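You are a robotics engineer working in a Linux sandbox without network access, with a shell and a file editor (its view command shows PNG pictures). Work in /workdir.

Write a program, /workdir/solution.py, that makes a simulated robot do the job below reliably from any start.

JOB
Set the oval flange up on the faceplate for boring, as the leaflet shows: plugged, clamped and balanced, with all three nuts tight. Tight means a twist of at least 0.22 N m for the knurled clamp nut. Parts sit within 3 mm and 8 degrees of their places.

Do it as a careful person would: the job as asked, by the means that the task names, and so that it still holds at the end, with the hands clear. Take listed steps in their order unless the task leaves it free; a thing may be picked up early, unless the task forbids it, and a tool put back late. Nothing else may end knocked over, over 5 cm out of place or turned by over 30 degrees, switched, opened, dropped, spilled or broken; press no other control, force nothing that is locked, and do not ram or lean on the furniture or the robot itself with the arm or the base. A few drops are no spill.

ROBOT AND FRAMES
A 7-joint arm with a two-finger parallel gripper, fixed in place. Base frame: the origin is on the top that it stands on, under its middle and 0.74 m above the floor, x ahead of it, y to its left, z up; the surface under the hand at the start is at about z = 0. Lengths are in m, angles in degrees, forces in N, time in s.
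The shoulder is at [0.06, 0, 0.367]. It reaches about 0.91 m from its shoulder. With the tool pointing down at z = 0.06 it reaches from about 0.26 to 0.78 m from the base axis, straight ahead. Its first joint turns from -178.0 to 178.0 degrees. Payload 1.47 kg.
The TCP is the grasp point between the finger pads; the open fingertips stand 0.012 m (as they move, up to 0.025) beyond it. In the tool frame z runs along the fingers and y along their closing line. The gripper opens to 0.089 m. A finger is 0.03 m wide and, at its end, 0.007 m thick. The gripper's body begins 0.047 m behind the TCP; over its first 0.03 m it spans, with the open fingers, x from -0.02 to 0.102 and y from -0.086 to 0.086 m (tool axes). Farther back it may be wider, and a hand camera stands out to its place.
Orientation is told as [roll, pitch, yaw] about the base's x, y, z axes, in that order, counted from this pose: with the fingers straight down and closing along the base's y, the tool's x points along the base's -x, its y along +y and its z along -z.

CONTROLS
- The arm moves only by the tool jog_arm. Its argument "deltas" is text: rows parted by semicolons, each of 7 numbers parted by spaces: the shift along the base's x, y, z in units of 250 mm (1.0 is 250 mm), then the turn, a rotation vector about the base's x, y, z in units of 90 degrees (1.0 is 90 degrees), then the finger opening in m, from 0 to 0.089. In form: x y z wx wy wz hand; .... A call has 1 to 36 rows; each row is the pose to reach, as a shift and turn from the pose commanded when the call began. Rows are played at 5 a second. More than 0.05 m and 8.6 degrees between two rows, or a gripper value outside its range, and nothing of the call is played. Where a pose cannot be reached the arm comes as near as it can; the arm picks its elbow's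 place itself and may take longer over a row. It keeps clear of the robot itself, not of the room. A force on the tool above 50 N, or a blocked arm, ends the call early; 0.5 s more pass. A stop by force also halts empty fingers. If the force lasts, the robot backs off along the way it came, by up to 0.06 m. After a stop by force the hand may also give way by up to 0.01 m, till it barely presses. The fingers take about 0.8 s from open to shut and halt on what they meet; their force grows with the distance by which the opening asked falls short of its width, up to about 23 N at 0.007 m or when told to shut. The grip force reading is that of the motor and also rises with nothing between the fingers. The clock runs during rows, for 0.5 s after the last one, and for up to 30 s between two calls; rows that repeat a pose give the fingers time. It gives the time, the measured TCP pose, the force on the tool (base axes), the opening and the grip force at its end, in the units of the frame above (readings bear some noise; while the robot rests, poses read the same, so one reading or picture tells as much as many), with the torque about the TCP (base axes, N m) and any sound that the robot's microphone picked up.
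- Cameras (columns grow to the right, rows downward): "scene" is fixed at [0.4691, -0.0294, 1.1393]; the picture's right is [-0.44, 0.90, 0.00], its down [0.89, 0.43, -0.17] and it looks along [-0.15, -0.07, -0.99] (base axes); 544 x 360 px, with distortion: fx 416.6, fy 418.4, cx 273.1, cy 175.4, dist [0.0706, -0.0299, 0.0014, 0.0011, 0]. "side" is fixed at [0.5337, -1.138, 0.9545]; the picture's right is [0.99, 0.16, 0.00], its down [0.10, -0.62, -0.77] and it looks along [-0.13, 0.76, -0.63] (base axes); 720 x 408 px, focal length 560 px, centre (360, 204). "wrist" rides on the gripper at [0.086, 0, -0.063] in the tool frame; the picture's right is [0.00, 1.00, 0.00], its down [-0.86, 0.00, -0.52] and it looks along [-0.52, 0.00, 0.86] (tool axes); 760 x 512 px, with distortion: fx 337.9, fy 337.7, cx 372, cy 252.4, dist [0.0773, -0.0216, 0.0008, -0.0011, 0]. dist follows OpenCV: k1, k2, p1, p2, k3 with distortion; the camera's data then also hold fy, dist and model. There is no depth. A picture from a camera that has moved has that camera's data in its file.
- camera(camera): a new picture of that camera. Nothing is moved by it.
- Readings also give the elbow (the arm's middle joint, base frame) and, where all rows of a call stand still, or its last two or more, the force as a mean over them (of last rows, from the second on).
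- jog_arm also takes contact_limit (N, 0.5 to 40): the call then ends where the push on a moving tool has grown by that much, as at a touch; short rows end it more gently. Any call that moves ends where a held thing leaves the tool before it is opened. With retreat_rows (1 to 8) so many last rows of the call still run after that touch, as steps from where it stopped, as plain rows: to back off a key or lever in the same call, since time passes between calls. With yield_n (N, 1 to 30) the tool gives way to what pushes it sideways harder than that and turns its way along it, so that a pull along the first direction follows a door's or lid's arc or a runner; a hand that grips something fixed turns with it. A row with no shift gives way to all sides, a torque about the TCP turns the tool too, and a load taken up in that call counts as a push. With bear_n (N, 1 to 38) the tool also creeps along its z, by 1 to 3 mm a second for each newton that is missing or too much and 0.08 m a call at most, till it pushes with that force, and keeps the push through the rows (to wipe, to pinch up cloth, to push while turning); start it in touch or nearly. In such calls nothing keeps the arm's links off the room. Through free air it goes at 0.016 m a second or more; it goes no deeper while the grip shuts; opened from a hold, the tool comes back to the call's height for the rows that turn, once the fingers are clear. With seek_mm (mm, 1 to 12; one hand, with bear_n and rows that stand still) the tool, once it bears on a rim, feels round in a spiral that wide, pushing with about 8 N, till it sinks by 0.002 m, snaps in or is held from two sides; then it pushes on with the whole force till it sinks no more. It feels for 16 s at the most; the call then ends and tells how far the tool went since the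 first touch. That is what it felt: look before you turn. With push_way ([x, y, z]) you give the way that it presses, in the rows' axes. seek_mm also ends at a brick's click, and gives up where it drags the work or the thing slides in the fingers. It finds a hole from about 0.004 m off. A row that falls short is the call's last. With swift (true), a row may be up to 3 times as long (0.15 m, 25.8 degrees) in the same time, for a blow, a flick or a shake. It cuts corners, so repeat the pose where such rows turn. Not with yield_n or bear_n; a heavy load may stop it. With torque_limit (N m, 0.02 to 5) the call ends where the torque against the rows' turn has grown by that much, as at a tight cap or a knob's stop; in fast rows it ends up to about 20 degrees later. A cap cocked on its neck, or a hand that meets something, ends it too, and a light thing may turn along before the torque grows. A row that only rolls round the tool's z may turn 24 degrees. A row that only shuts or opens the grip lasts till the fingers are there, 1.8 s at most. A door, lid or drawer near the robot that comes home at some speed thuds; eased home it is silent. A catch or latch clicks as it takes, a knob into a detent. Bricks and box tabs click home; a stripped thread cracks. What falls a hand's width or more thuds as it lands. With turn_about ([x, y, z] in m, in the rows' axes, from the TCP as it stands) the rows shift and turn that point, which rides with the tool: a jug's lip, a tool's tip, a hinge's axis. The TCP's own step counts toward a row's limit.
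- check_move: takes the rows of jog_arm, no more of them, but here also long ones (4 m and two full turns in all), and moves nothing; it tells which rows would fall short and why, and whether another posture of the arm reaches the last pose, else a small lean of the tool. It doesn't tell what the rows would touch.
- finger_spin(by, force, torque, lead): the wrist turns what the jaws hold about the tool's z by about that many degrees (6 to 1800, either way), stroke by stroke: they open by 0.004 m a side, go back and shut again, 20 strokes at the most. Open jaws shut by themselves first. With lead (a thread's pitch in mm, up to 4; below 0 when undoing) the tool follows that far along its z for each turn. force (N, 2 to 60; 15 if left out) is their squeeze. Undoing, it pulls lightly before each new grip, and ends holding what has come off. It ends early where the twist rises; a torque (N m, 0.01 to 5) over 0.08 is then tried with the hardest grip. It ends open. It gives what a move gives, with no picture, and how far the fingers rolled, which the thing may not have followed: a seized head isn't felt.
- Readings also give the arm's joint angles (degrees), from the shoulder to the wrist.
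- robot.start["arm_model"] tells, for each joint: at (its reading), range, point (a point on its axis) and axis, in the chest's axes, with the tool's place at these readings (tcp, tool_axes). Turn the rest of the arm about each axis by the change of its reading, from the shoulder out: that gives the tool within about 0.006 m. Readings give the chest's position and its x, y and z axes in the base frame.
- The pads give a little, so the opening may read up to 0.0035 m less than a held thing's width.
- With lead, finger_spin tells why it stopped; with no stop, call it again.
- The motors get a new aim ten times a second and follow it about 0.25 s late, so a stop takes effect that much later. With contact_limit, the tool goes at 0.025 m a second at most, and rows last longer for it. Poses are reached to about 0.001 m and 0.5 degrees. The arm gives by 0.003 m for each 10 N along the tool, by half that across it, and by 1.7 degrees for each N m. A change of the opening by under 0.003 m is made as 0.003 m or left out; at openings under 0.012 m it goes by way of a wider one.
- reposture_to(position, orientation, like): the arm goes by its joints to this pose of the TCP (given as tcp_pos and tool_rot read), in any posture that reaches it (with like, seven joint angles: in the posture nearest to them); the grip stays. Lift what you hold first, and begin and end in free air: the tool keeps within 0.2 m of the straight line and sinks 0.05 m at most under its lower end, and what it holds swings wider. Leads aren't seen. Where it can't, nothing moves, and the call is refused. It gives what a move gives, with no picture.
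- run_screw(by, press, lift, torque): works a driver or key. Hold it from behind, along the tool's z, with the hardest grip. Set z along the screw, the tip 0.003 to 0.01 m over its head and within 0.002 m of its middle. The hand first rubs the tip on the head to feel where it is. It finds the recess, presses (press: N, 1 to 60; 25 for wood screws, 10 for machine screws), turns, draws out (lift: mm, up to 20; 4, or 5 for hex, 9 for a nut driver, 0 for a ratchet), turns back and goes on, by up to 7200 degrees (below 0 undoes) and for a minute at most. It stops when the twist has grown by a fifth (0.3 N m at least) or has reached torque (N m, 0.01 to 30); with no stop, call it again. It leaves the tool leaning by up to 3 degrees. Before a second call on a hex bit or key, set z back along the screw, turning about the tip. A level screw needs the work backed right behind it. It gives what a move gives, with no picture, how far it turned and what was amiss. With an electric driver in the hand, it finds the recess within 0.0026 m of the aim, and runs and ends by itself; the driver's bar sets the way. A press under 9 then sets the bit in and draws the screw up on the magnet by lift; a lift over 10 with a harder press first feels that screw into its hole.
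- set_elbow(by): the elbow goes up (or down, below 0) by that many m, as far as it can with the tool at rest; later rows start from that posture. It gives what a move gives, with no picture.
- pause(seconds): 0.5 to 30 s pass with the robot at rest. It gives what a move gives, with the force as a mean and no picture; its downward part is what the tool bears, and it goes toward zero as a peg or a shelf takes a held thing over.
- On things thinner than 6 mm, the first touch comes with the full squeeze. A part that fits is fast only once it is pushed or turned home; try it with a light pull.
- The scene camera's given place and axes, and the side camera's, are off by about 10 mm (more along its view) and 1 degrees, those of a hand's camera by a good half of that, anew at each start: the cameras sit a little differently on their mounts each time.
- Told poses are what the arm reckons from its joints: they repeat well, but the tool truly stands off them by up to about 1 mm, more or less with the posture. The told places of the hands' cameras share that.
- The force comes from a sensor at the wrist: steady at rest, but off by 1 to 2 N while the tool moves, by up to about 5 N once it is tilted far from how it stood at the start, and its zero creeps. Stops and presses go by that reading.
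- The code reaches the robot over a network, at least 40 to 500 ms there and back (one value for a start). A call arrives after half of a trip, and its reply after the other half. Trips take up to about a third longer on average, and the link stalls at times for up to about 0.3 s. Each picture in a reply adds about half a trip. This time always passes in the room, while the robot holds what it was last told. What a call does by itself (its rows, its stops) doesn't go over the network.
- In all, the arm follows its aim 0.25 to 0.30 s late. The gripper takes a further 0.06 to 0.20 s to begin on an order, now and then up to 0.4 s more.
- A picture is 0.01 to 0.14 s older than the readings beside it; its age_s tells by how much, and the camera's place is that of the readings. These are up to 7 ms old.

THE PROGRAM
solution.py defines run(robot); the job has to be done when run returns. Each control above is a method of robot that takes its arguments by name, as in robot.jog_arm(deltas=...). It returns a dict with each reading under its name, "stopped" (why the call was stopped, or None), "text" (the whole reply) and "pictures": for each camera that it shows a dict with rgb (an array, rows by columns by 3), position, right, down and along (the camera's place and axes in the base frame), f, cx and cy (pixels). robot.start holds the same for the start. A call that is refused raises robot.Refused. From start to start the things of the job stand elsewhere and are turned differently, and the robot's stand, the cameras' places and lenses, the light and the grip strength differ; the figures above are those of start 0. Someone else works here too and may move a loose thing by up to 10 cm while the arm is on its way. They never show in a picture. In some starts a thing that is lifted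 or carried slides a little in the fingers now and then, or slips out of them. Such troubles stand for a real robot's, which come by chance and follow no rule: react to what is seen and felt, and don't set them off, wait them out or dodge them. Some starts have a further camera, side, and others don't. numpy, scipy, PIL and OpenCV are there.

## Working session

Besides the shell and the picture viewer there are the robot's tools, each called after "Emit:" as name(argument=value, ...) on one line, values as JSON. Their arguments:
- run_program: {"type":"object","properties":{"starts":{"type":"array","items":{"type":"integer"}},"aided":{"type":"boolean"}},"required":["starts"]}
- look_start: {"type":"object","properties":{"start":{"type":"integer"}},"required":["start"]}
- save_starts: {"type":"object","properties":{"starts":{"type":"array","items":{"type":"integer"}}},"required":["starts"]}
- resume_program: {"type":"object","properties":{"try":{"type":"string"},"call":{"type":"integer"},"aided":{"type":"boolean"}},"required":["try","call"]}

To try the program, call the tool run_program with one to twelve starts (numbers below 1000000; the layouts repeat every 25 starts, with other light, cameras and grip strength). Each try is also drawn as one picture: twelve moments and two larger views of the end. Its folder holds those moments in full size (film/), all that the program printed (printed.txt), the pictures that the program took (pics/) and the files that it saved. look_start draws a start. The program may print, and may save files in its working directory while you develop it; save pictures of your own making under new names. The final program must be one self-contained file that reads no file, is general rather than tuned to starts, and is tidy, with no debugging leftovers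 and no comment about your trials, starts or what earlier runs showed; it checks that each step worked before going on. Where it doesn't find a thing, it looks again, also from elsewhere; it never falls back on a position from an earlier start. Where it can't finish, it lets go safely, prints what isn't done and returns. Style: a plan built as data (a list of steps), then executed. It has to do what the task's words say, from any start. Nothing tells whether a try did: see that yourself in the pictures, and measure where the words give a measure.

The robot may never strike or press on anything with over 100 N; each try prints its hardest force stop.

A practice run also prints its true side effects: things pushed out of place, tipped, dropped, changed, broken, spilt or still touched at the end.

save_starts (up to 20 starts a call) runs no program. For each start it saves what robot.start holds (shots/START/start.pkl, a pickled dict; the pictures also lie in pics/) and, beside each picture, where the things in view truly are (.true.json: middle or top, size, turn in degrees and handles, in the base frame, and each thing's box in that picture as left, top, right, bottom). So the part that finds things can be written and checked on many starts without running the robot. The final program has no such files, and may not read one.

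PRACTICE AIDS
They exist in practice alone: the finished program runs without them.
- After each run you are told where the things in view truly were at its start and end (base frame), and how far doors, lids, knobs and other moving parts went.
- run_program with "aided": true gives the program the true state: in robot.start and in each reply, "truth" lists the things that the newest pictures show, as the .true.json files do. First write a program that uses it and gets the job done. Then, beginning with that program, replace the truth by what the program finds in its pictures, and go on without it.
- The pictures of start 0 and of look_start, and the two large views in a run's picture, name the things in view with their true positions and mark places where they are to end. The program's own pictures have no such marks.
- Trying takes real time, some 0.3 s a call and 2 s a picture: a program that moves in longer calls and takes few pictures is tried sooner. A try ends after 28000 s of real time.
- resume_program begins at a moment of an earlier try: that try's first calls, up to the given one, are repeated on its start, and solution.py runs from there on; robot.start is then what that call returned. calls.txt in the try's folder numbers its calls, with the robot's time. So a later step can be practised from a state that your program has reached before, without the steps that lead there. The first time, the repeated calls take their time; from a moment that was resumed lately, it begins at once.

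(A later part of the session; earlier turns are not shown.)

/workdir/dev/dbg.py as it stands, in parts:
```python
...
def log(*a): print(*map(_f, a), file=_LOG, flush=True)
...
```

```bash
cd /workdir/runs; for s in 50 52 53 57 59 61; do tail -1 012_start$s/log.txt | cut -c1-260; done; grep -n "fin " 012_start50/log.txt 012_start52/log.txt 012_start61/log.txt | sed 's/012_start//; s/{.*}//' | cut -c1-330
```

```text
END real 1552.76 cpu 71.32 rss 596 {'jog_arm': 508.59872913360596, 'reposture_to': 3.1682698726654053, 'camera': 118.238924741745, 'check_move': 61.75559163093567, 'finger_spin': 737.7382447719574}
END real 1717.20 cpu 82.62 rss 596 {'jog_arm': 598.6636431217194, 'reposture_to': 6.226903438568115, 'camera': 136.26480913162231, 'check_move': 81.49440121650696, 'finger_spin': 752.7244274616241}
END real 526.56 cpu 114.38 rss 600 {'jog_arm': 229.42568802833557, 'reposture_to': 11.744113445281982, 'camera': 62.295250415802, 'check_move': 40.419448137283325}
END real 2336.14 cpu 585.03 rss 625 {'jog_arm': 828.4557132720947, 'reposture_to': 20.542747259140015, 'camera': 340.8774390220642, 'check_move': 484.966579914093}
END real 1174.02 cpu 278.72 rss 598 {'jog_arm': 522.4881448745728, 'reposture_to': 2.964121103286743, 'camera': 108.94461679458618, 'check_move': 181.6879584789276}
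END real 1819.65 cpu 95.75 rss 596 {'jog_arm': 615.2767541408539, 'reposture_to': 2.7573556900024414, 'camera': 113.97680234909058, 'check_move': 73.36053371429443, 'finger_spin': 871.8014459609985}
50/log.txt:383:  # 246 fin 1  t566 [465.5 -85.8 116.8] F [-0.3 0.4 0.2] w44.7 q 115 -22 -130 140 -36 30 175 Tz-0.01 mean force: [-0.31, 0.09, 0.29] | stops so far: 1, the hardest at 52 N | fingers rolled: 1030.0 | strokes: 7
50/log.txt:384:  # 247 fin 1  t629 [466.8 -86.1 113.2] F [-0.2 -0.1 0.3] w44.7 q 117 -23 -132 139 -36 30 175 Tz-0.01 mean force: [-0.68, -0.1, -0.31] | stops so far: 1, the hardest at 52 N | fingers rolled: 900.0 | strokes: 6
50/log.txt:385:  # 248 fin 1  t676 [466.0 -86.0 110.4] F [-0.5 0.2 0.3] w44.7 q 94 -47 -108 135 -66 49 20 Tz-0.01 mean force: [-0.46, 0.3, 0.4] | stops so far: 1, the hardest at 52 N | fingers rolled: 257.0 | strokes: 5 | stopped: the twist at the wrist rose to the torque asked for
50/log.txt:408:  # 262 fin 1  t760 [404.0 -147.6 116.4] F [-0.5 0.1 0.4] w44.7 q 99 -15 -127 148 -31 25 166 Tz0.00 mean force: [-0.92, 0.04, 0.48] | stops so far: 1, the hardest at 52 N | fingers rolled: 1050.0 | strokes: 7
50/log.txt:409:  # 263 fin 1  t823 [403.9 -147.9 111.5] F [-0.5 0.2 0.3] w44.4 q 99 -17 -127 147 -34 26 169 Tz-0.01 mean force: [-0.4, -0.03, 0.21] | stops so far: 1, the hardest at 52 N | fingers rolled: 900.0 | strokes: 6
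50/log.txt:410:  # 264 fin 1  t869 [404.1 -148.1 109.8] F [-0.2 0.0 0.3] w44.7 q 75 -47 -104 143 -69 50 -24 Tz-0.01 mean force: [-0.27, 0.24, 0.23] | stops so far: 1, the hardest at 52 N | fingers rolled: 231.0 | strokes: 5 | stopped: the twist at the wrist rose to the torque asked for
50/log.txt:433:  # 278 fin 1  t955 [355.7 -36.4 115.0] F [-0.3 0.1 0.0] w44.7 q 4 -3 -12 165 -3 17 141 Tz-0.01 mean force: [-0.37, -0.27, -0.16] | stops so far: 1, the hardest at 52 N | fingers rolled: 1030.0 | strokes: 7
50/log.txt:434:  # 279 fin 1  t1018 [355.4 -37.6 110.3] F [-0.5 -0.1 0.1] w44.7 q -6 -2 -1 165 -0 16 149 Tz0.00 mean force: [-0.46, -0.16, 0.15] | stops so far: 1, the hardest at 52 N | fingers rolled: 910.0 | strokes: 6
50/log.txt:435:  # 280 fin 1  t1067 [357.0 -37.3 109.2] F [-0.3 -0.2 0.0] w45.3 q -2 -1 -5 164 -0 17 -26 Tz0.00 mean force: [-0.33, -0.19, 0.0] | stops so far: 1, the hardest at 52 N | fingers rolled: 246.0 | strokes: 5 | stopped: the twist at the wrist rose to the torque asked for
52/log.txt:418:  # 270 fin 1  t657 [536.5 -155.3 115.5] F [0.0 -0.2 1.3] w44.8 q 28 36 -46 120 40 39 165 Tz0.01 mean force: [0.07, -0.16, 0.5] | fingers rolled: 1080.0 | strokes: 7
52/log.txt:419:  # 271 fin 1  t717 [536.5 -156.0 111.1] F [0.2 0.0 1.1] w44.8 q 27 37 -45 120 40 39 165 Tz0.01 mean force: [0.11, -0.05, 1.11] | fingers rolled: 900.0 | strokes: 6
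52/log.txt:420:  # 272 fin 1  t753 [536.7 -155.8 110.3] F [0.1 -0.1 1.0] w44.8 q 2 28 -19 122 15 32 43 Tz0.02 mean force: [0.15, 0.04, 0.94] | fingers rolled: 208.0 | strokes: 4 | stopped: the twist at the wrist rose to the torque asked for
52/log.txt:443:  # 286 fin 1  t839 [474.7 -218.4 118.4] F [0.2 -0.3 1.4] w44.8 q 21 31 -48 127 39 37 165 Tz0.03 mean force: [0.23, -0.15, 1.33] | fingers rolled: 1090.0 | strokes: 7
52/log.txt:444:  # 287 fin 1  t901 [474.4 -218.2 114.7] F [0.2 -0.3 1.0] w44.8 q 21 32 -48 126 40 38 165 Tz0.04 mean force: [0.25, -0.12, 0.99] | fingers rolled: 900.0 | strokes: 6
52/log.txt:445:  # 288 fin 1  t974 [474.2 -218.5 114.3] F [0.2 -0.5 0.9] w44.8 q -20 22 -8 129 5 30 -26 Tz0.02 mean force: [0.24, -0.49, 1.05] | fingers rolled: 479.0 | strokes: 8 | stopped: the twist at the wrist rose to the torque asked for
52/log.txt:488:  # 314 fin 1  t1091 [426.2 -107.5 113.3] F [0.3 -0.1 1.0] w44.8 q 43 18 -54 146 33 26 176 Tz0.02 mean force: [0.28, -0.04, 0.96] | fingers rolled: 1070.0 | strokes: 7
52/log.txt:489:  # 315 fin 1  t1154 [426.5 -107.9 110.0] F [0.4 0.0 0.5] w44.8 q 41 19 -52 146 34 26 176 Tz0.02 mean force: [0.41, 0.02, 0.51] | fingers rolled: 900.0 | strokes: 6
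52/log.txt:490:  # 316 fin 1  t1192 [426.8 -108.1 109.4] F [0.1 -0.1 0.7] w45.2 q 14 12 -28 147 13 22 66 Tz0.02 mean force: [0.19, -0.08, 0.8] | fingers rolled: 209.0 | strokes: 4 | stopped: it turns too hard, or the strokes slip, at about 0.34 N m
61/log.txt:402:  # 260 fin 1  t567 [572.6 -119.5 117.1] F [0.1 0.6 -0.1] w45.2 q 32 42 -49 112 44 46 168 Tz0.02 mean force: [-0.67, 0.38, 0.1] | fingers rolled: 1050.0 | strokes: 7
61/log.txt:403:  # 261 fin 1  t630 [571.9 -120.4 115.2] F [0.0 0.6 0.2] w45.2 q 27 40 -44 113 40 44 170 Tz0.02 mean force: [0.01, 0.59, 0.26] | fingers rolled: 900.0 | strokes: 6
61/log.txt:404:  # 262 fin 1  t694 [572.3 -120.8 112.9] F [0.0 0.6 0.2] w45.2 q 6 32 -20 114 18 37 63 Tz0.02 mean force: [-0.11, 0.61, 0.28] | fingers rolled: 419.0 | strokes: 7
61/log.txt:405:  # 263 fin 1  t723 [572.5 -122.1 113.1] F [0.1 0.8 0.1] w45.2 q 3 31 -17 114 16 37 51 Tz0.01 mean force: [0.04, 0.89, 0.08] | fingers rolled: 148.0 | strokes: 4 | stopped: the twist at the wrist rose to the torque asked for
61/log.txt:428:  # 277 fin 1  t806 [510.0 -182.4 117.7] F [-0.2 0.7 0.2] w45.2 q 24 33 -46 123 38 38 168 Tz0.03 mean force: [-0.08, 0.89, 0.13] | fingers rolled: 1070.0 | strokes: 7
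61/log.txt:429:  # 278 fin 1  t868 [510.4 -182.6 113.9] F [-0.3 0.9 0.3] w45.2 q 24 35 -46 123 39 39 167 Tz0.01 mean force: [-0.33, 0.91, 0.35] | fingers rolled: 900.0 | strokes: 6
61/log.txt:430:  # 279 fin 1  t904 [510.1 -182.7 113.1] F [-0.2 0.9 0.2] w44.9 q -1 26 -20 125 15 32 44 Tz0.02 mean force: [-0.23, 0.97, 0.2] | fingers rolled: 208.0 | strokes: 4 | stopped: it turns too hard, or the strokes slip, at about 0.33 N m
61/log.txt:453:  # 293 fin 1  t986 [461.4 -72.6 113.3] F [-0.1 0.8 0.1] w45.2 q 38 19 -44 141 28 27 175 Tz0.00 mean force: [-0.01, 1.26, 0.06] | fingers rolled: 1060.0 | strokes: 7
61/log.txt:454:  # 294 fin 1  t1048 [461.7 -72.0 110.4] F [-0.1 0.9 0.0] w44.9 q 35 19 -42 141 28 26 176 Tz0.01 mean force: [-0.12, 0.93, 0.05] | fingers rolled: 900.0 | strokes: 6
61/log.txt:455:  # 295 fin 1  t1090 [462.1 -71.6 109.1] F [0.1 0.9 0.2] w45.2 q 21 17 -29 142 17 25 115 Tz-0.01 mean force: [0.1, 0.79, 0.24] | fingers rolled: 250.0 | strokes: 4 | stopped: the twist at the wrist rose to the torque asked for
```

View /workdir/runs/012_start50/film.png

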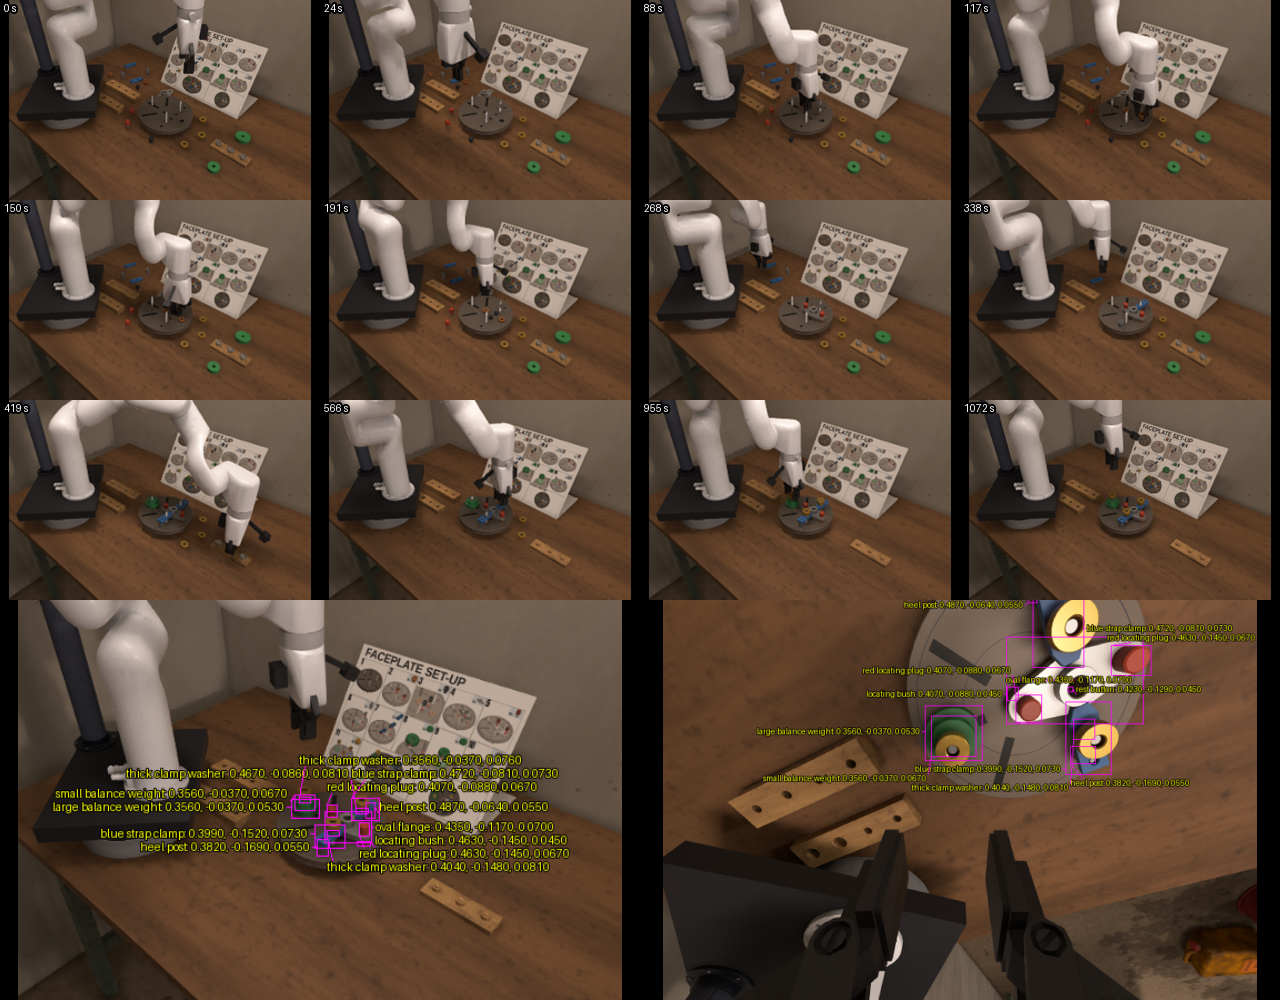

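```bash
cd /workdir/runs; cat > /workdir/dev/lg.sh <<'EOF'
#!/bin/bash
# lg.sh run from to : compact log lines
sed -n "$2,$3p" /workdir/runs/$1/log.txt | sed -E "s/ \| stops so far: [^|]*//; s/stops so far: [^|]*//; s/mean force: [^|]*//; s/ Tz-?0\.0[0-9]//; s/\{'contact_limit': ([0-9]+)\}/cl\1/; s/check_move.*(every|all) row.*/chk ok/I; s/  +/ /g" | cut -c1-${4:-230}
EOF
chmod +x /workdir/dev/lg.sh; grep -n "stopped" 012_start50/log.txt | grep -v "fin " | sed -E 's/.*stopped: //' | cut -c1-60 | sed -E 's/[0-9.]+/N/g' | sort | uniq -c; grep -n -m1 "stops so far" 012_start50/log.txt | cut -c1-20;  grep -n -m1 "stops so far" 012_start59/log.txt | cut -c1-20; grep -h check_move 012_start*/log.txt | sed -E 's/^ *# [0-9]+ //; s/[0-9.]+/N/g' | cut -c1-150 | sort | uniq -c | sort -rn | head
```

```text
      1 N:  # N jog N {'bear_n': N, 'seek_mm': N, 'push_way': [
     18 N:  # N jog N {'contact_limit': N} tN [N -N N
      1 N:  # N jog N {'contact_limit': N} tN [N -N N] 
360:  # 232 jog 4 {'
135:  # 93 jog 4  t3
    388 check_move every row is in reach
      8 check_move would fall short: row N, N, N, N, N, N, N (row N: joint N at its end (N is at the shoulder); short by N m and N degrees; another postur
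      8 check_move would fall short: row N (row N: joint N, N at its end (N is at the shoulder); short by N m and N degrees; another posture of the arm reache
      6 check_move would fall short: row N, N, N (row N: joint N at its end (N is at the shoulder); short by N m and N degrees; another posture of the arm rea
      3 END real N cpu N rss N {'jog_arm': N, 'reposture_to': N, 'camera': N, 'check_move': N}
      3 END real N cpu N rss N {'jog_arm': N, 'reposture_to': N, 'camera': N, 'check_move': N, 'finger_spin': N}
      2 check_move would fall short: row N (row N: joint N at its end (N is at the shoulder); short by N m and N degrees; another posture of the arm reaches t
      1 check_move would fall short: row N, N, N, N, N, N, N, N, N, N, N, N, N (row N: joint N at its end (N is at the shoulder); short by N m and N
      1 check_move would fall short: row N, N, N, N, N (row N: joint N at its end (N is at the shoulder); short by N m and N degrees; another posture of the
      1 check_move would fall short: row N, N, N, N (row N: joint N at its end (N is at the shoulder); short by N m and N degrees; another posture of the arm
```

```bash
cd /workdir/runs; sed -i 's/check_move\.\*(every|all) row\.\*/check_move every row.*/' ../dev/lg.sh; ../dev/lg.sh 012_start50 350 368 330; echo; ../dev/lg.sh 012_start59 125 142 330
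```

```text
 # 226 jog 2 t468 [651.2 -315.9 43.8] F [0.1 -0.1 0.5] w24.0 q -9 68 -32 66 37 55 -16 | joints allow a turn about the tool's z of: [200.0, -190.0]
 # 227 jog 5 t470 [650.8 -315.4 103.9] F [0.0 0.3 0.2] w24.0 q -6 62 -36 69 37 60 -16 joints allow a turn about the tool's z of: [200.0, -190.0]
> fetch weight washer = None washer([-0.0 0.0 21.4] z[-0.0, -0.0, -1.0] y-30 s0.00) cpu4
 # 228 chk ok
 # 229 jog 16 t475 [354.5 -38.0 127.2] F [0.0 -0.1 -0.1] w24.0 q 48 -11 -62 164 -24 23 39 joints allow a turn about the tool's z of: [140.0, -250.0]
 # 230 pic 57
> measure_hold = None washer([-0.4 0.2 21.1] z[0.0, -0.0, -1.0] y-30 s0.67) 
> line_up seat = Aim([355.7 -38.1 100.6] y150 tw157 p0.1) 
 # 231 jog 3 cl6 t478 [355.5 -37.0 113.1] F [0.2 -0.1 0.0] w24.0 q 56 -5 -66 164 -14 18 33 joints allow a turn about the tool's z of: [140.0, -250.0] | stopped in row 2: the force on the tool changed by as much as was asked; the commanded pose now lies on the row's line, as far along as the tool got
> lower Aim([355.7 -38.1 100.6] y150 tw157 p0.1) seat = 12.5mm 
 # 232 jog 4 {'bear_n': 10, 'seek_mm': 3, 'push_way': [0, 0, -1]} t480 [356.0 -37.1 99.1] F [-1.4 0.7 4.0] w24.0 q 59 4 -62 163 15 15 12 | joints allow a turn about the tool's z of: [200.0, -190.0] | the tool went since the first touch: [0.0001, -0.0001, 0.0]| stopped in row 4: the force on the tool passed its limit at 52 N (the
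> feel_in Aim([355.7 -38.1 100.6] y150 tw157 p0.1) = -1.5mm 
 # 233 jog 2 t482 [355.9 -37.1 99.1] F [0.0 0.2 0.5] w30.0 q 59 4 -62 163 15 15 12 | joints allow a turn about the tool's z of: [200.0, -190.0]
 # 234 jog 4 t484 [355.7 -37.2 158.6] F [0.1 0.1 0.3] w30.0 q 44 -21 -58 162 -33 35 46 joints allow a turn about the tool's z of: [140.0, -250.0]
 # 235 pic 58
> sits weight washer = True washer([355.2 -37.9 76.4] z[0.0, 0.0, 1.0] y-45 s0.00)washer([355.4 -37.5 76.6] z[0.0, 0.0, 1.0] y-45 s0.88) 
> do weight washer = None cpu5
> choose first clamp nut = Grasp(1.7 nut([460.7 -238.8 9.4] z[-0.0, 0.0, 1.0] y0 s0.94) Aim([460.7 -238.8 29.5] y150 tw181 p0.0) o42) 
 # 236 chk ok

 # 87 chk ok
 # 88 jog 17 t345 [484.7 -207.6 94.8] F [-1.3 -1.8 0.5] w17.9 q -46 25 15 130 33 24 -107 joints allow a turn about the tool's z of: [300.0, -140.0]
 # 89 pic 25
> measure_hold = None button([2.8 0.3 28.9] z[0.33, 0.0, -0.95] y-42 s0.68) 
> line_up seat = Aim([485.0 -207.2 75.8] y225 tw251 p19.1) 
 # 90 jog 3 cl6 t348 [485.6 -207.4 81.3] F [-1.6 -1.1 1.0] w17.9 q -45 28 15 130 33 22 -108 joints allow a turn about the tool's z of: [300.0, -140.0] | stopped in row 3: the force on the tool changed by as much as was asked; the commanded pose now lies on the row's line, as far along as the tool got
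> lower Aim([485.0 -207.2 75.8] y225 tw251 p19.1) seat = 5.5mm 
 # 91 jog 4 {'bear_n': 10, 'seek_mm': 3, 'push_way': [0, 0, -1]} t366 [481.5 -207.6 74.4] F [6.5 -4.0 6.9] w17.9 q -49 28 19 132 38 18 -110 Tz-0.17 | joints allow a turn about the tool's z of: [300.0, -140.0] | the tool went since the first touch: [-0.0038, -0.0004, 0.0004]
> feel_in Aim([485.0 -207.2 75.8] y225 tw251 p19.1) = -1.4mm 
 # 92 jog 2 t368 [479.4 -205.4 74.4] F [2.2 -1.5 9.2] w24.4 q -48 28 18 131 36 20 -108 joints allow a turn about the tool's z of: [300.0, -140.0]
 # 93 jog 4 t369 [473.5 -207.0 84.8] F [-1.6 -2.7 -0.1] w27.6 q -49 26 18 132 36 22 -108 joints allow a turn about the tool's z of: [300.0, -140.0]| stopped in row 3: the force on the tool passed its limit at 50 N (the readings are from after the stop); the commanded pose is now the measured one
 # 94 pic 26
> sits second rest button = True button([493.8 -198.3 44.4] z[0.0, 0.0, 1.0] y-45 s0.00)button([493.3 -198.9 44.7] z[0.0, -0.0, 1.0] y-45 s0.82) 
> do second rest button = None cpu90
> choose flange = Grasp(1.1 flange([395.8 80.5 13.5] z[-0.0, 0.0, 1.0] y129 s0.78) Aim([395.8 80.5 37.5] y190 tw177 p0.0) o44) 
 # 95 chk ok
 # 96 jog 15 t374 [395.0 80.3 82.1] F [0.0 -0.3 0.1] w43.7 q -7 13 17 154 -14 14 13 joints allow a turn about the tool's z of: [220.0, -230.0]
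 # 97 pic 27
```

```bash
cd /workdir/runs; sed -i 's/s\/  +\/ \/g/s\/(\\| )?joints allow[^]]*]\/\/; s\/the force on the tool changed by as much as was asked.*\/touch\/; s\/  +\/ \/g/' ../dev/lg.sh; grep -n -E "^[>!]" 012_start59/log.txt | sed -n '1,200p' | grep -v -E "> (do|measure_hold|line_up|fetch|recognise|choose)" | cut -c1-200 | sed -n '1,16p'; ../dev/lg.sh 012_start59 75 124 200 | grep -v -E "chk|pic"
```

```text
23:> update  = None bus87 bus79 but81 but73 fla81 plu72 plu72 pos70 pos67 cla92 cla92 wei96 wei96 was87 was86 was85 nut90 nut89 nut88 lacking [] cpu13
24:> survey = None  cpu24
41:> lower Aim([476.7 -157.5 71.3] y150 tw171 p0.6) seat = -2.0mm  
45:> sits centre bush  = True bush([477.4 -158.0 44.4] z[0.0, 0.0, 1.0] y-45 s0.00)bush([476.9 -157.8 44.4] z[-0.0, -0.0, 1.0] y-45 s0.92) 
62:> lower Aim([533.7 -214.5 71.6] y210 tw235 p0.5) seat = -0.4mm  
66:> sits outer bush  = True bush([534.1 -214.5 44.4] z[0.0, 0.0, 1.0] y-45 s0.00)bush([534.6 -214.7 44.0] z[-0.0, -0.0, 1.0] y-45 s0.89) 
75:! fetch first rest button Trouble the rest button is not where it was
87:> update  = None but82 but73 fla78 plu72 plu72 pos69 pos67 cla92 cla92 wei96 wei96 was85 was82 was79 nut93 nut90 nut88 lacking [] 
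88:> search [372.0 -222.1 0.0] = None  cpu3
89:> recover first rest button the rest button is not where it was = None  cpu3
106:> lower Aim([517.6 -182.1 72.9] y90 tw112 p1.6) seat = 0.4mm  
110:> sits first rest button  = True button([517.7 -174.2 44.4] z[0.0, 0.0, 1.0] y-45 s0.00)button([517.6 -173.8 44.2] z[0.0, 0.0, 1.0] y-45 s0.77) 
131:> lower Aim([485.0 -207.2 75.8] y225 tw251 p19.1) seat = 5.5mm  
133:> feel_in Aim([485.0 -207.2 75.8] y225 tw251 p19.1) = -1.4mm  
137:> sits second rest button  = True button([493.8 -198.3 44.4] z[0.0, 0.0, 1.0] y-45 s0.00)button([493.3 -198.9 44.7] z[0.0, -0.0, 1.0] y-45 s0.82) 
154:> lower Aim([506.0 -186.1 94.0] y197 tw220 p0.9) seat = -2.0mm  
! fetch first rest button Trouble the rest button is not where it was
 # 54 jog 4 t177 [348.4 -235.3 141.5] F [-0.9 -0.8 -0.2] w29.1 q -72 3 30 151 20 25 -90 
 # 56 jog 20 t183 [349.5 -250.9 165.7] F [-0.3 -0.6 0.4] w0.0 q -65 2 23 146 3 34 56 
 # 57 jog 5 t185 [349.7 -254.2 170.3] F [-0.3 -0.3 0.4] w0.0 q -64 1 21 145 8 34 76 
 # 60 jog 11 t189 [369.0 -215.8 174.7] F [0.3 0.0 0.3] w0.0 q -56 -6 23 155 -8 23 39 
 # 63 jog 15 t194 [365.7 -225.3 174.1] F [-1.2 -0.5 0.3] w0.0 q -43 -3 4 150 19 29 -80 
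> update = None but82 but73 fla78 plu72 plu72 pos69 pos67 cla92 cla92 wei96 wei96 was85 was82 was79 nut93 nut90 nut88 lacking [] 
> search [372.0 -222.1 0.0] = None cpu3
> recover first rest button the rest button is not where it was = None cpu3
> choose first rest button = Grasp(8.0 button([371.9 -221.5 11.1] z[0.0, -0.0, 1.0] y-0 s0.82) Aim([366.1 -228.4 38.6] y50 tw87 p0.0) o24) cpu65
 # 66 jog 20 t230 [366.8 -228.7 132.3] F [-0.3 -0.3 0.4] w23.9 q -46 6 9 148 -6 25 73 
 # 67 jog 6 t233 [366.5 -228.7 83.1] F [-0.3 -0.4 0.1] w23.9 q -42 16 5 147 -5 17 97 
> recognise button([371.9 -221.5 11.1] z[0.0, -0.0, 1.0] y-0 s0.82) = button([371.3 -221.3 11.1] z[-0.0, -0.0, 1.0] y-0 s0.47) 
 # 69 jog 3 cl5 t236 [365.8 -229.1 38.9] F [-0.6 -0.3 0.0] w23.9 q -41 25 3 145 -6 10 97 
 # 70 jog 2 t238 [365.8 -229.1 39.1] F [-0.7 -0.2 0.5] w17.9 q -41 25 3 145 -6 10 97 
 # 71 jog 5 t240 [366.2 -228.6 92.8] F [0.0 -0.9 -0.3] w17.9 q -42 14 5 147 -3 19 95 
> fetch first rest button = None button([-9.0 0.0 27.5] z[0.0, -0.0, -1.0] y-130 s0.00) cpu65
 # 73 jog 10 t244 [518.3 -183.4 95.5] F [-0.5 -0.6 -0.3] w17.9 q -36 28 14 123 -12 30 77 
> measure_hold = None button([-9.2 0.2 28.2] z[0.03, -0.0, -1.0] y-130 s0.72) 
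> line_up seat = Aim([517.6 -182.1 72.9] y90 tw112 p1.6) 
 # 75 jog 3 cl6 t247 [518.2 -182.8 73.3] F [-0.2 -0.5 0.3] w17.9 q -33 31 10 122 -15 27 80 | stopped in row 3: touch
> lower Aim([517.6 -182.1 72.9] y90 tw112 p1.6) seat = 0.4mm 
 # 76 jog 2 t248 [518.3 -182.8 73.3] F [0.1 -0.4 0.3] w23.9 q -33 31 11 123 -15 27 80 
 # 77 jog 4 t250 [518.0 -181.4 133.9] F [-0.3 -0.5 0.1] w23.9 q -35 22 13 124 -11 34 76 
> sits first rest button = True button([517.7 -174.2 44.4] z[0.0, 0.0, 1.0] y-45 s0.00)button([517.6 -173.8 44.2] z[0.0, 0.0, 1.0] y-45 s0.77) 
> do first rest button = None cpu140
> choose second rest button = Grasp(6.3 button([384.0 -78.7 10.6] z[0.0, 0.0, 1.0] y-0 s0.73) Aim([380.2 -75.5 38.1] y320 tw333 p0.0) o30) cpu16
 # 79 check_move would fall short: row 14, 15, 16 (row 14: joint 7 at its end (1 is at the shoulder); short by 0.001 m and 23.0 degrees; another posture of the arm rea
> choose second rest button = Grasp(9.6 button([384.0 -78.7 10.6] z[0.0, 0.0, 1.0] y-0 s0.73) Aim([377.7 -67.8 36.2] y300 tw312 p-10.0) o30) cpu35
 # 80 check_move would fall short: row 15, 16, 17, 18 (row 15: joint 7 at its end (1 is at the shoulder); short by 0.001 m and 24.0 degrees; another posture of the arm
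> choose second rest button = Grasp(10.5 button([384.0 -78.7 10.6] z[0.0, 0.0, 1.0] y-0 s0.73) Aim([374.1 -70.4 37.4] y140 tw153 p20.0) o30) cpu37
 # 82 jog 11 t332 [362.0 -60.1 82.9] F [-0.1 0.2 0.4] w29.6 q -24 9 7 156 -118 10 140 
> recognise button([384.0 -78.7 10.6] z[0.0, 0.0, 1.0] y-0 s0.73) = button([383.0 -78.1 10.5] z[0.0, 0.0, 1.0] y-0 s0.86) 
 # 84 jog 3 cl5 t336 [373.9 -69.9 37.1] F [0.2 0.1 0.0] w29.6 q -28 22 11 149 -132 15 152 
 # 85 jog 2 t338 [373.9 -69.9 37.1] F [0.1 0.1 0.3] w17.9 q -28 22 11 149 -132 15 152 
 # 86 jog 5 t340 [373.9 -70.0 91.2] F [0.0 0.4 0.2] w17.9 q -24 9 5 155 -113 8 132 
> fetch second rest button = None button([2.9 0.0 29.6] z[0.34, -0.0, -0.94] y-42 s0.00) cpu89
```

```bash
cd /workdir/runs; cat ../dev/geo.py | head -40; ../dev/lg.sh 012_start59 67 75 200; for s in 52 53 61 57; do grep -n -B1 -E "> sits.*False" 012_start$s/log.txt | cut -c1-220; done; ls 012_start59/pics | head -8
```

```text
import numpy as np, cv2, pickle, json
def K(p): return np.array([[p['f'],0,p['cx']],[0,p.get('fy',p['f']),p['cy']],[0,0,1.]])
def D(p): return np.array(p.get('dist',[0,0,0,0,0]),float)
def Rm(p):
    R=np.array([p['right'],p['down'],p['along']],float).T
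    u,_,v=np.linalg.svd(R); return u@v
def rays(p,uv):
    uv=np.array(uv,float).reshape(-1,1,2)
    n=cv2.undistortPoints(uv,K(p),D(p)).reshape(-1,2)
    return np.c_[n,np.ones(len(n))]@Rm(p).T
def back(p,uv,z):
    r=rays(p,uv); o=np.array(p['position'],float)
    return o+r*((z-o[2])/r[:,2])[:,None]
def proj(p,P):
    P=np.array(P,float).reshape(-1,3)
    c=(P-np.array(p['position']))@Rm(p)
    return cv2.projectPoints(c,np.zeros(3),np.zeros(3),K(p),D(p))[0].reshape(-1,2)
def tri(obs):
    A=np.zeros((3,3));b=np.zeros(3)
    for p,uv in obs:
        r=rays(p,uv)[0]; r/=np.linalg.norm(r); M=np.eye(3)-np.outer(r,r)
        A+=M;b+=M@np.array(p['position'])
    return np.linalg.solve(A,b)
def load(i): return pickle.load(open(f'/workdir/shots/{i}/start.pkl','rb'))
import glob
from PIL import Image
def pics(run,cam='wrist'):
    out=[]
    for f in sorted(glob.glob(f'/workdir/runs/{run}*/pics/*_{cam}.json'),key=lambda s:int(s.split('/')[-1].split('_')[0])):
        p=json.load(open(f)); p['rgb']=np.array(Image.open(f[:-4]+'png').convert('RGB')); p['file']=f[:-4]+'png'; out.append(p)
    return out
def mont(ims,n,name='m2',s=1,gain=1):
    ims=[cv2.resize(np.clip(np.asarray(i,float)*gain,0,255).astype(np.uint8),None,fx=s,fy=s,interpolation=cv2.INTER_AREA if s<1 else cv2.INTER_CUBIC) for i in ims]
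    h=max(i.shape[0] for i in ims); w=max(i.shape[1] for i in ims)
    m=np.zeros((h*((len(ims)+n-1)//n),w*n,3),np.uint8)
    for k,i in enumerate(ims):
        if i.ndim==2: i=np.dstack([i]*3)
        m[k//n*h:k//n*h+i.shape[0],k%n*w:k%n*w+i.shape[1]]=i
    Image.fromarray(m).save(f'/workdir/pics/{name}.png')
from scipy.spatial.transform import Rotation as Rot
> do outer bush = None cpu3
> choose first rest button = Grasp(4.7 button([372.0 -222.1 10.8] z[0.0, -0.0, 1.0] y0 s0.81) Aim([367.7 -224.6 38.3] y30 tw66 p0.0) o30) cpu17
 # 50 check_move would fall short: row 27, 28, 29 (row 27: joint 7 at its end (1 is at the shoulder); short by 0.002 m and 17.0 degrees; another posture of the arm rea
> choose first rest button = Grasp(7.0 button([372.0 -222.1 10.8] z[0.0, -0.0, 1.0] y0 s0.81) Aim([364.5 -226.4 37.1] y210 tw247 p10.0) o30) cpu54
 # 51 chk ok
 # 52 jog 9 t175 [356.8 -230.3 82.1] F [-0.8 -1.1 0.1] w29.1 q -68 17 26 151 12 11 -84 
 # 53 pic 17
> recognise button([372.0 -222.1 10.8] z[0.0, -0.0, 1.0] y0 s0.81) = None 
! fetch first rest button Trouble the rest button is not where it was
90-  # 65 pic 19
91:> sits first rest button  = False button([518.3 -174.9 44.8] z[0.0, 0.0, 1.0] y-45 s0.00)button([518.6 -175.2 44.7] z[0.0, -0.0, 1.0] y-45 s0.00) 
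85-  # 61 pic 19
86:> sits first rest button  = False button([554.8 -139.6 44.4] z[0.0, 0.0, 1.0] y-45 s0.00)button([554.9 -139.5 44.6] z[0.0, 0.0, 1.0] y-45 s0.00) 
86-  # 62 pic 19
87:> sits first rest button  = False button([552.8 -139.9 45.0] z[0.0, 0.0, 1.0] y-45 s0.00)button([553.0 -139.8 45.1] z[0.0, 0.0, 1.0] y-45 s0.00) 
87-  # 64 pic 20
88:> sits outer bush  = False bush([533.5 -143.6 45.0] z[0.0, 0.0, 1.0] y-45 s0.00)bush([533.7 -143.4 44.2] z[-0.0, 0.0, 1.0] y-45 s0.00) 
--
98-  # 74 pic 23
99:> sits outer bush  = False bush([533.5 -143.6 45.0] z[0.0, 0.0, 1.0] y-45 s0.00)bush([533.9 -143.3 43.4] z[-0.0, -0.0, 1.0] y-45 s0.00) 
000_scene.json
000_scene.png
000_side.json
000_side.png
000_wrist.json
000_wrist.png
005_wrist.json
005_wrist.png
```

```bash
cd /workdir/runs; grep -n -E "centre plug|outer plug" 012_start53/log.txt | head -5 | cut -c1-60; n=$(grep -n -m1 "choose centre plug" 012_start53/log.txt | cut -d: -f1); ../dev/lg.sh 012_start53 $n $((n+52)) 210 | grep -v -E "chk"
```

```text
143:> choose centre plug = Grasp(1.0 plug([265.3 284.1 20.5]
151:! fetch centre plug Trouble the locating plug has left t
164:> recover centre plug the locating plug has left the fin
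165:> choose centre plug = Grasp(1.1 plug([371.9 -92.9 20.3]
174:> fetch centre plug = None plug([-0.0 -0.0 27.5] z[0.0, 
> choose centre plug = Grasp(1.0 plug([265.3 284.1 20.5] z[-0.0, 0.0, 1.0] y-0 s0.78) Aim([265.3 284.1 48.0] y230 tw176 p0.0) o30) 
 # 100 jog 18 t207 [265.2 285.0 92.7] F [-0.2 0.1 -0.1] w30.5 q -74 -16 134 151 35 21 -22 
 # 101 pic 29
> recognise plug([265.3 284.1 20.5] z[-0.0, 0.0, 1.0] y-0 s0.78) = plug([264.5 285.1 20.6] z[-0.0, -0.0, 1.0] y-0 s0.76) 
 # 102 jog 3 cl5 t210 [264.9 285.3 47.9] F [-0.2 0.0 0.1] w30.5 q -86 -26 150 148 53 16 -35 
 # 103 jog 2 t212 [264.9 285.3 47.8] F [-0.1 0.1 0.2] w18.1 q -85 -26 149 147 52 17 -34 
 # 104 jog 5 t214 [264.1 285.2 102.0] F [0.0 0.1 0.0] w0.0 q -68 -15 128 152 32 22 -19 | stopped in row 5: the held thing left the tool; the commanded pose is now the measured one
! fetch centre plug Trouble the locating plug has left the fingers
 # 105 jog 4 t216 [264.1 285.6 162.2] F [-0.1 -0.1 -0.1] w0.0 q -57 11 109 152 -19 33 19 
 # 107 jog 11 t219 [257.0 286.2 174.4] F [-0.2 0.1 -0.2] w0.0 q -75 12 131 156 -35 32 92 
 # 108 pic 30
 # 110 jog 11 t223 [286.6 315.9 169.7] F [-0.3 -0.1 -0.1] w0.0 q -63 -9 118 140 11 41 -8 
 # 111 pic 31
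 # 113 jog 11 t226 [267.3 278.6 175.0] F [0.2 0.1 0.3] w0.0 q -65 23 108 156 -25 30 -48 
 # 114 pic 32
> update = None plu78* plu77 pos69 pos68* cla93 cla75 wei97 wei97 was89 was88 was85 nut93 nut91 nut90 lacking [] cpu6
> search [264.1 285.2 0.0] = None cpu7
> recover centre plug the locating plug has left the fingers = None cpu7
> choose centre plug = Grasp(1.1 plug([371.9 -92.9 20.3] z[0.0, -0.0, 1.0] y0 s0.77) Aim([371.9 -92.9 47.8] y160 tw177 p0.0) o30) cpu3
 # 116 jog 20 t241 [366.1 -75.3 134.8] F [-0.2 0.1 0.2] w30.0 q -128 12 108 160 -26 26 18 
 # 117 jog 3 t243 [371.2 -92.0 92.2] F [-0.1 0.1 0.1] w30.0 q -79 15 54 156 -39 19 32 
 # 118 pic 33
> recognise plug([371.9 -92.9 20.3] z[0.0, -0.0, 1.0] y0 s0.77) = plug([372.4 -92.8 20.3] z[-0.0, -0.0, 1.0] y0 s0.86) 
 # 119 jog 3 cl5 t246 [372.3 -92.5 48.1] F [-0.2 0.1 0.0] w30.0 q -62 24 33 151 -60 15 48 
 # 120 jog 2 t248 [372.2 -92.5 48.2] F [-0.3 0.1 0.2] w18.1 q -62 24 33 151 -60 15 48 
 # 121 jog 5 t250 [371.8 -92.5 102.2] F [-0.1 0.0 -0.5] w18.1 q -83 11 60 157 -30 20 25 
> fetch centre plug = None plug([-0.0 -0.0 27.5] z[0.0, 0.0, -1.0] y-20 s0.00) cpu3
 # 123 jog 7 t252 [513.9 -123.6 127.8] F [-0.1 -0.1 -0.5] w18.1 q -63 30 47 126 -35 38 40 
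 # 124 pic 34
> measure_hold = None plug([-0.2 -0.1 27.5] z[-0.02, 0.0, -1.0] y-20 s0.79) 
> line_up seat = Aim([515.5 -123.9 93.9] y150 tw165 p-1.1) 
 # 125 jog 3 cl6 t256 [514.8 -123.6 94.3] F [-0.3 0.1 0.8] w18.1 q -58 34 42 125 -40 36 42 | stopped in row 3: touch
> lower Aim([515.5 -123.9 93.9] y150 tw165 p-1.1) seat = 0.4mm 
 # 126 jog 2 t257 [514.8 -123.6 94.2] F [-0.1 0.1 0.1] w23.5 q -58 34 42 125 -40 36 42 
 # 127 jog 4 t259 [515.4 -123.3 153.9] F [-0.2 0.1 -0.2] w23.5 q -64 26 50 126 -30 42 36 
 # 128 pic 35
> sits centre plug = True plug([514.5 -123.4 66.4] z[0.0, 0.0, 1.0] y-45 s0.00)plug([514.4 -123.2 65.9] z[0.0, -0.0, 1.0] y-45 s0.97) 
> do centre plug = None cpu11
> choose outer plug = None cpu7
! fetch outer plug Trouble no locating plug can be reached
 # 129 jog 4 t268 [516.0 -124.4 213.9] F [-0.1 0.2 -0.1] w23.5 q -72 18 58 124 -20 49 29 
 # 130 jog 7 t271 [445.9 -104.7 340.0] F [-0.1 0.0 0.0] w23.5 q -75 -24 53 128 21 68 -3 
 # 131 rep 1 t273 [445.7 -104.8 340.0] F [-0.3 0.0 0.0] w23.5 q -16 -14 0 129 0 65 14 
> recover outer plug no locating plug can be reached = None 
> choose outer plug = None cpu7
! fetch outer plug Trouble no locating plug can be reached
 # 132 jog 3 t282 [446.6 -105.1 340.3] F [-0.3 0.1 0.1] w23.5 q -16 -14 0 129 0 64 14 
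```

```bash
cd /workdir/runs; ../dev/lg.sh 012_start57 23 50 230 | grep -v -E "chk"; echo; n=$(grep -n -m1 "stopped on its way" 012_start52/log.txt | cut -d: -f1); ../dev/lg.sh 012_start52 $((n-9)) $((n+8)) 260; echo; n=$(grep -n -m1 "choose second strap" 012_start59/log.txt | cut -d: -f1); ../dev/lg.sh 012_start59 $n $((n+40)) 200 | grep -v -E "chk"
```

```text
> update = None bus87 bus86 but88 but81 fla80 plu81 plu78 pos69* pos68 cla92 cla91 wei96 wei96 was84 was83 was82 nut94 nut90 nut84 lacking [] cpu28
> survey = None cpu39
> choose centre bush = Grasp(3.2 bush([427.3 44.3 10.9] z[0.0, 0.0, 1.0] y0 s0.87) Aim([427.3 44.3 38.3] y140 tw133 p0.0) o38) cpu4
 # 24 jog 20 t82 [434.2 29.7 134.3] F [-0.4 -0.2 -0.3] w38.1 q -62 13 63 148 -24 29 43 
 # 25 jog 5 t84 [428.0 43.6 83.2] F [-0.4 0.0 0.3] w38.1 q -41 21 41 147 -40 22 76 
 # 26 pic 11
> recognise bush([427.3 44.3 10.9] z[0.0, 0.0, 1.0] y0 s0.87) = None 
! fetch centre bush Trouble the locating bush is not where it was
 # 27 jog 4 t86 [427.6 43.8 142.8] F [0.1 0.0 0.5] w38.1 q -61 7 66 149 -14 28 57 
 # 29 jog 5 t89 [423.3 50.0 174.6] F [-0.2 0.2 0.4] w0.0 q -55 -14 69 153 8 28 60 
 # 30 pic 12
 # 32 jog 11 t93 [464.9 48.6 170.1] F [-0.4 -0.4 0.3] w0.0 q -54 14 61 136 -18 43 14 
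 # 33 pic 13
 # 35 jog 11 t97 [424.9 38.1 174.6] F [-0.3 -0.2 0.4] w0.0 q -53 -9 58 152 32 32 -90 
 # 36 pic 14
> update = None bus91 bus80 but86 but81 fla76 plu83 plu66 pos69* pos63 cla92 cla73 wei96 wei96 was84 was83 was82 nut94 nut90 nut84 lacking [] cpu3
> search [427.3 44.3 0.0] = None cpu3
> recover centre bush the locating bush is not where it was = None cpu3
> choose centre bush = Grasp(2.9 bush([398.1 35.5 10.8] z[-0.0, -0.0, 1.0] y0 s0.91) Aim([398.1 35.5 38.1] y160 tw154 p0.0) o38) cpu3
 # 38 jog 16 t107 [398.8 34.3 83.1] F [-0.6 -0.4 0.3] w38.1 q -109 -24 125 151 53 24 -12 
 # 39 pic 15
> recognise bush([398.1 35.5 10.8] z[-0.0, -0.0, 1.0] y0 s0.91) = bush([397.9 34.9 10.8] z[0.0, -0.0, 1.0] y0 s0.87) 
 # 40 jog 3 cl5 t111 [397.4 35.6 38.5] F [-0.3 0.0 0.4] w38.1 q -122 -32 141 147 70 21 -26 

> do centre bush = None cpu4
> choose outer bush = Grasp(12.0 bush([160.9 12.1 18.9] z[0.0, 0.0, 1.0] y0 s0.76) Aim([164.9 12.8 50.1] y190 tw183 p-30.0) o38) cpu11
 # 37 chk ok
 # 38 jog 14 t120 [190.7 17.6 94.7] F [0.6 0.2 0.5] w37.9 q -36 -4 46 170 4 43 -4 
 # 39 pic 14
> recognise bush([160.9 12.1 18.9] z[0.0, 0.0, 1.0] y0 s0.76) = bush([161.7 12.3 18.8] z[-0.0, 0.0, 1.0] y0 s0.79) 
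 # 40 jog 3 cl5 t124 [165.2 12.4 50.6] F [0.5 0.4 0.6] w37.9 q -35 12 34 172 -24 30 14 
 # 41 jog 2 t126 [165.2 12.3 50.6] F [0.6 0.4 0.6] w26.0 q -35 12 34 172 -24 30 14 
 # 42 jog 5 t128 [165.2 12.3 66.5] F [0.7 0.1 0.0] w26.0 q -39 5 43 174 -10 33 5 out of reach, approached as far as the arm can: row 2 (row 2: the arm would meet the robot's body; short by 0.017 m and 0.0 degrees) 
! fetch outer bush Trouble the arm stopped on its way
 # 43 jog 4 t129 [165.3 12.4 66.4] F [0.7 0.1 0.0] w26.0 q -39 5 43 174 -10 33 5 out of reach, approached as far as the arm can: row 1 (row 1: the arm would meet the robot's body; short by 0.017 m and 0.0 degrees) 
 # 44 jog 14 t133 [457.1 46.5 340.0] F [-0.2 0.1 -0.1] w26.0 q -32 -17 35 129 11 65 -13 
 # 45 rep 1 t135 [457.6 46.9 340.0] F [0.1 0.1 -0.1] w26.0 q 6 -14 0 129 0 64 -4 
> recover outer bush the arm stopped on its way = None 
 # 46 chk ok
 # 47 jog 13 t139 [537.9 -214.2 100.0] F [0.6 0.5 0.0] w26.0 q -9 49 -11 85 -8 73 -29 
 # 48 pic 15
> measure_hold = None bush([11.6 -0.2 29.5] z[-0.5, -0.0, -0.86] y11 s0.72) 

> choose second strap = Grasp(7.1 clamp([478.0 162.8 4.3] z[-0.0, 0.0, 1.0] y3 s0.92) Aim([478.0 162.8 25.8] y363 tw341 p0.0) o36) 
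 # 174 jog 19 t522 [484.1 133.2 115.2] F [-0.4 -0.2 0.2] w35.9 q -30 27 46 132 -36 34 -126 
 # 175 jog 4 t523 [477.4 162.5 70.5] F [-0.5 -0.3 0.1] w35.9 q -23 36 41 129 -48 31 -128 
 # 176 pic 45
> recognise clamp([478.0 162.8 4.3] z[-0.0, 0.0, 1.0] y3 s0.92) = clamp([478.2 163.8 4.4] z[-0.0, 0.0, 1.0] y3 s0.93) 
 # 177 jog 3 cl5 t527 [478.6 162.9 25.5] F [-0.3 -0.4 0.4] w35.6 q -18 42 34 126 -54 28 -123 
 # 178 jog 2 t529 [478.8 162.6 25.7] F [-0.4 -0.8 0.3] w23.9 q -18 42 34 126 -54 28 -124 
 # 179 jog 5 t531 [478.3 163.1 79.6] F [-0.4 -0.7 -0.5] w23.9 q -25 34 43 130 -46 32 -130 
> fetch second strap = None clamp([-0.0 -0.0 21.5] z[0.0, 0.0, -1.0] y180 s0.00) 
 # 180 check_move would fall short: row 15, 16, 17, 18, 19, 20, 21, 22, 23, 24, 25, 26, 27 (row 15: joint 7 at its end (1 is at the shoulder); short by 0.008 m and 140.
> line_up seat = None 
 # 182 jog 14 t536 [434.2 210.7 78.3] F [-0.6 -0.4 -0.8] w23.9 q -3 26 29 136 -32 24 -52 
 # 183 pic 46
> measure_hold = None clamp([-0.3 0.3 21.6] z[0.01, 0.0, -1.0] y-180 s0.88) 
> line_up seatB = Aim([433.1 212.0 26.3] y285 tw255 p0.4) 
 # 184 jog 4 cl6 t540 [432.8 211.7 25.6] F [-0.4 -0.3 0.6] w23.9 q 3 35 21 133 -39 18 -46 | stopped in row 4: touch
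> lower Aim([433.1 212.0 26.3] y285 tw255 p0.4) seatB = -0.7mm 
 # 185 jog 2 t541 [432.7 211.6 25.5] F [-0.3 -0.3 0.6] w29.9 q 3 35 20 133 -39 18 -46 
 # 186 jog 4 t543 [432.6 210.8 85.7] F [-0.2 -0.6 0.8] w29.9 q -5 25 31 136 -30 25 -54 
> put_down = None 
> choose second strap = Grasp(3.9 clamp([433.1 211.7 4.7] z[0.0, -0.0, 1.0] y-76 s0.62) Aim([433.1 211.7 26.2] y284 tw255 p0.0) o36) 
 # 188 jog 4 t546 [433.4 211.0 71.0] F [-0.2 -0.5 0.2] w35.6 q -3 28 28 135 -33 24 -51 
 # 189 pic 47
> recognise clamp([433.1 211.7 4.7] z[0.0, -0.0, 1.0] y-76 s0.62) = clamp([433.0 212.5 4.7] z[0.0, -0.0, 1.0] y-76 s0.94) 
 # 190 jog 3 cl5 t549 [432.4 211.7 26.6] F [0.0 -0.1 0.7] w35.9 q 4 35 20 133 -40 18 -45 
 # 191 jog 2 t551 [432.5 211.7 26.7] F [-0.4 -0.3 0.8] w23.9 q 4 35 20 133 -40 18 -45 
 # 192 jog 5 t553 [431.8 212.1 80.2] F [-0.2 -0.5 -0.3] w23.9 q -4 26 30 136 -32 24 -52 
> fetch second strap = None clamp([-0.0 0.0 21.5] z[0.0, 0.0, -1.0] y180 s0.00) 
 # 193 check_move would fall short: row 15, 16, 17, 18, 19, 20, 21 (row 15: joint 7 at its end (1 is at the shoulder); short by 0.003 m and 72.0 degrees; another postur
> line_up seat = None 
 # 195 jog 3 t556 [433.2 212.0 78.6] F [-0.1 -0.4 -0.4] w23.9 q -4 26 29 136 -32 24 -52 
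 # 196 pic 48
> measure_hold = None clamp([-0.3 0.3 22.6] z[0.0, 0.0, -1.0] y-180 s0.89) 
> line_up seatB = Aim([433.0 212.1 27.3] y285 tw255 p0.2) 
 # 197 jog 4 cl6 t560 [432.9 210.9 26.5] F [0.2 -0.3 0.5] w23.9 q 3 35 21 133 -40 18 -46 | stopped in row 4: touch
> lower Aim([433.0 212.1 27.3] y285 tw255 p0.2) seatB = -0.8mm 
 # 198 jog 2 t561 [432.7 210.9 26.5] F [-0.2 -0.4 0.6] w29.9 q 3 35 21 133 -40 18 -46 
```

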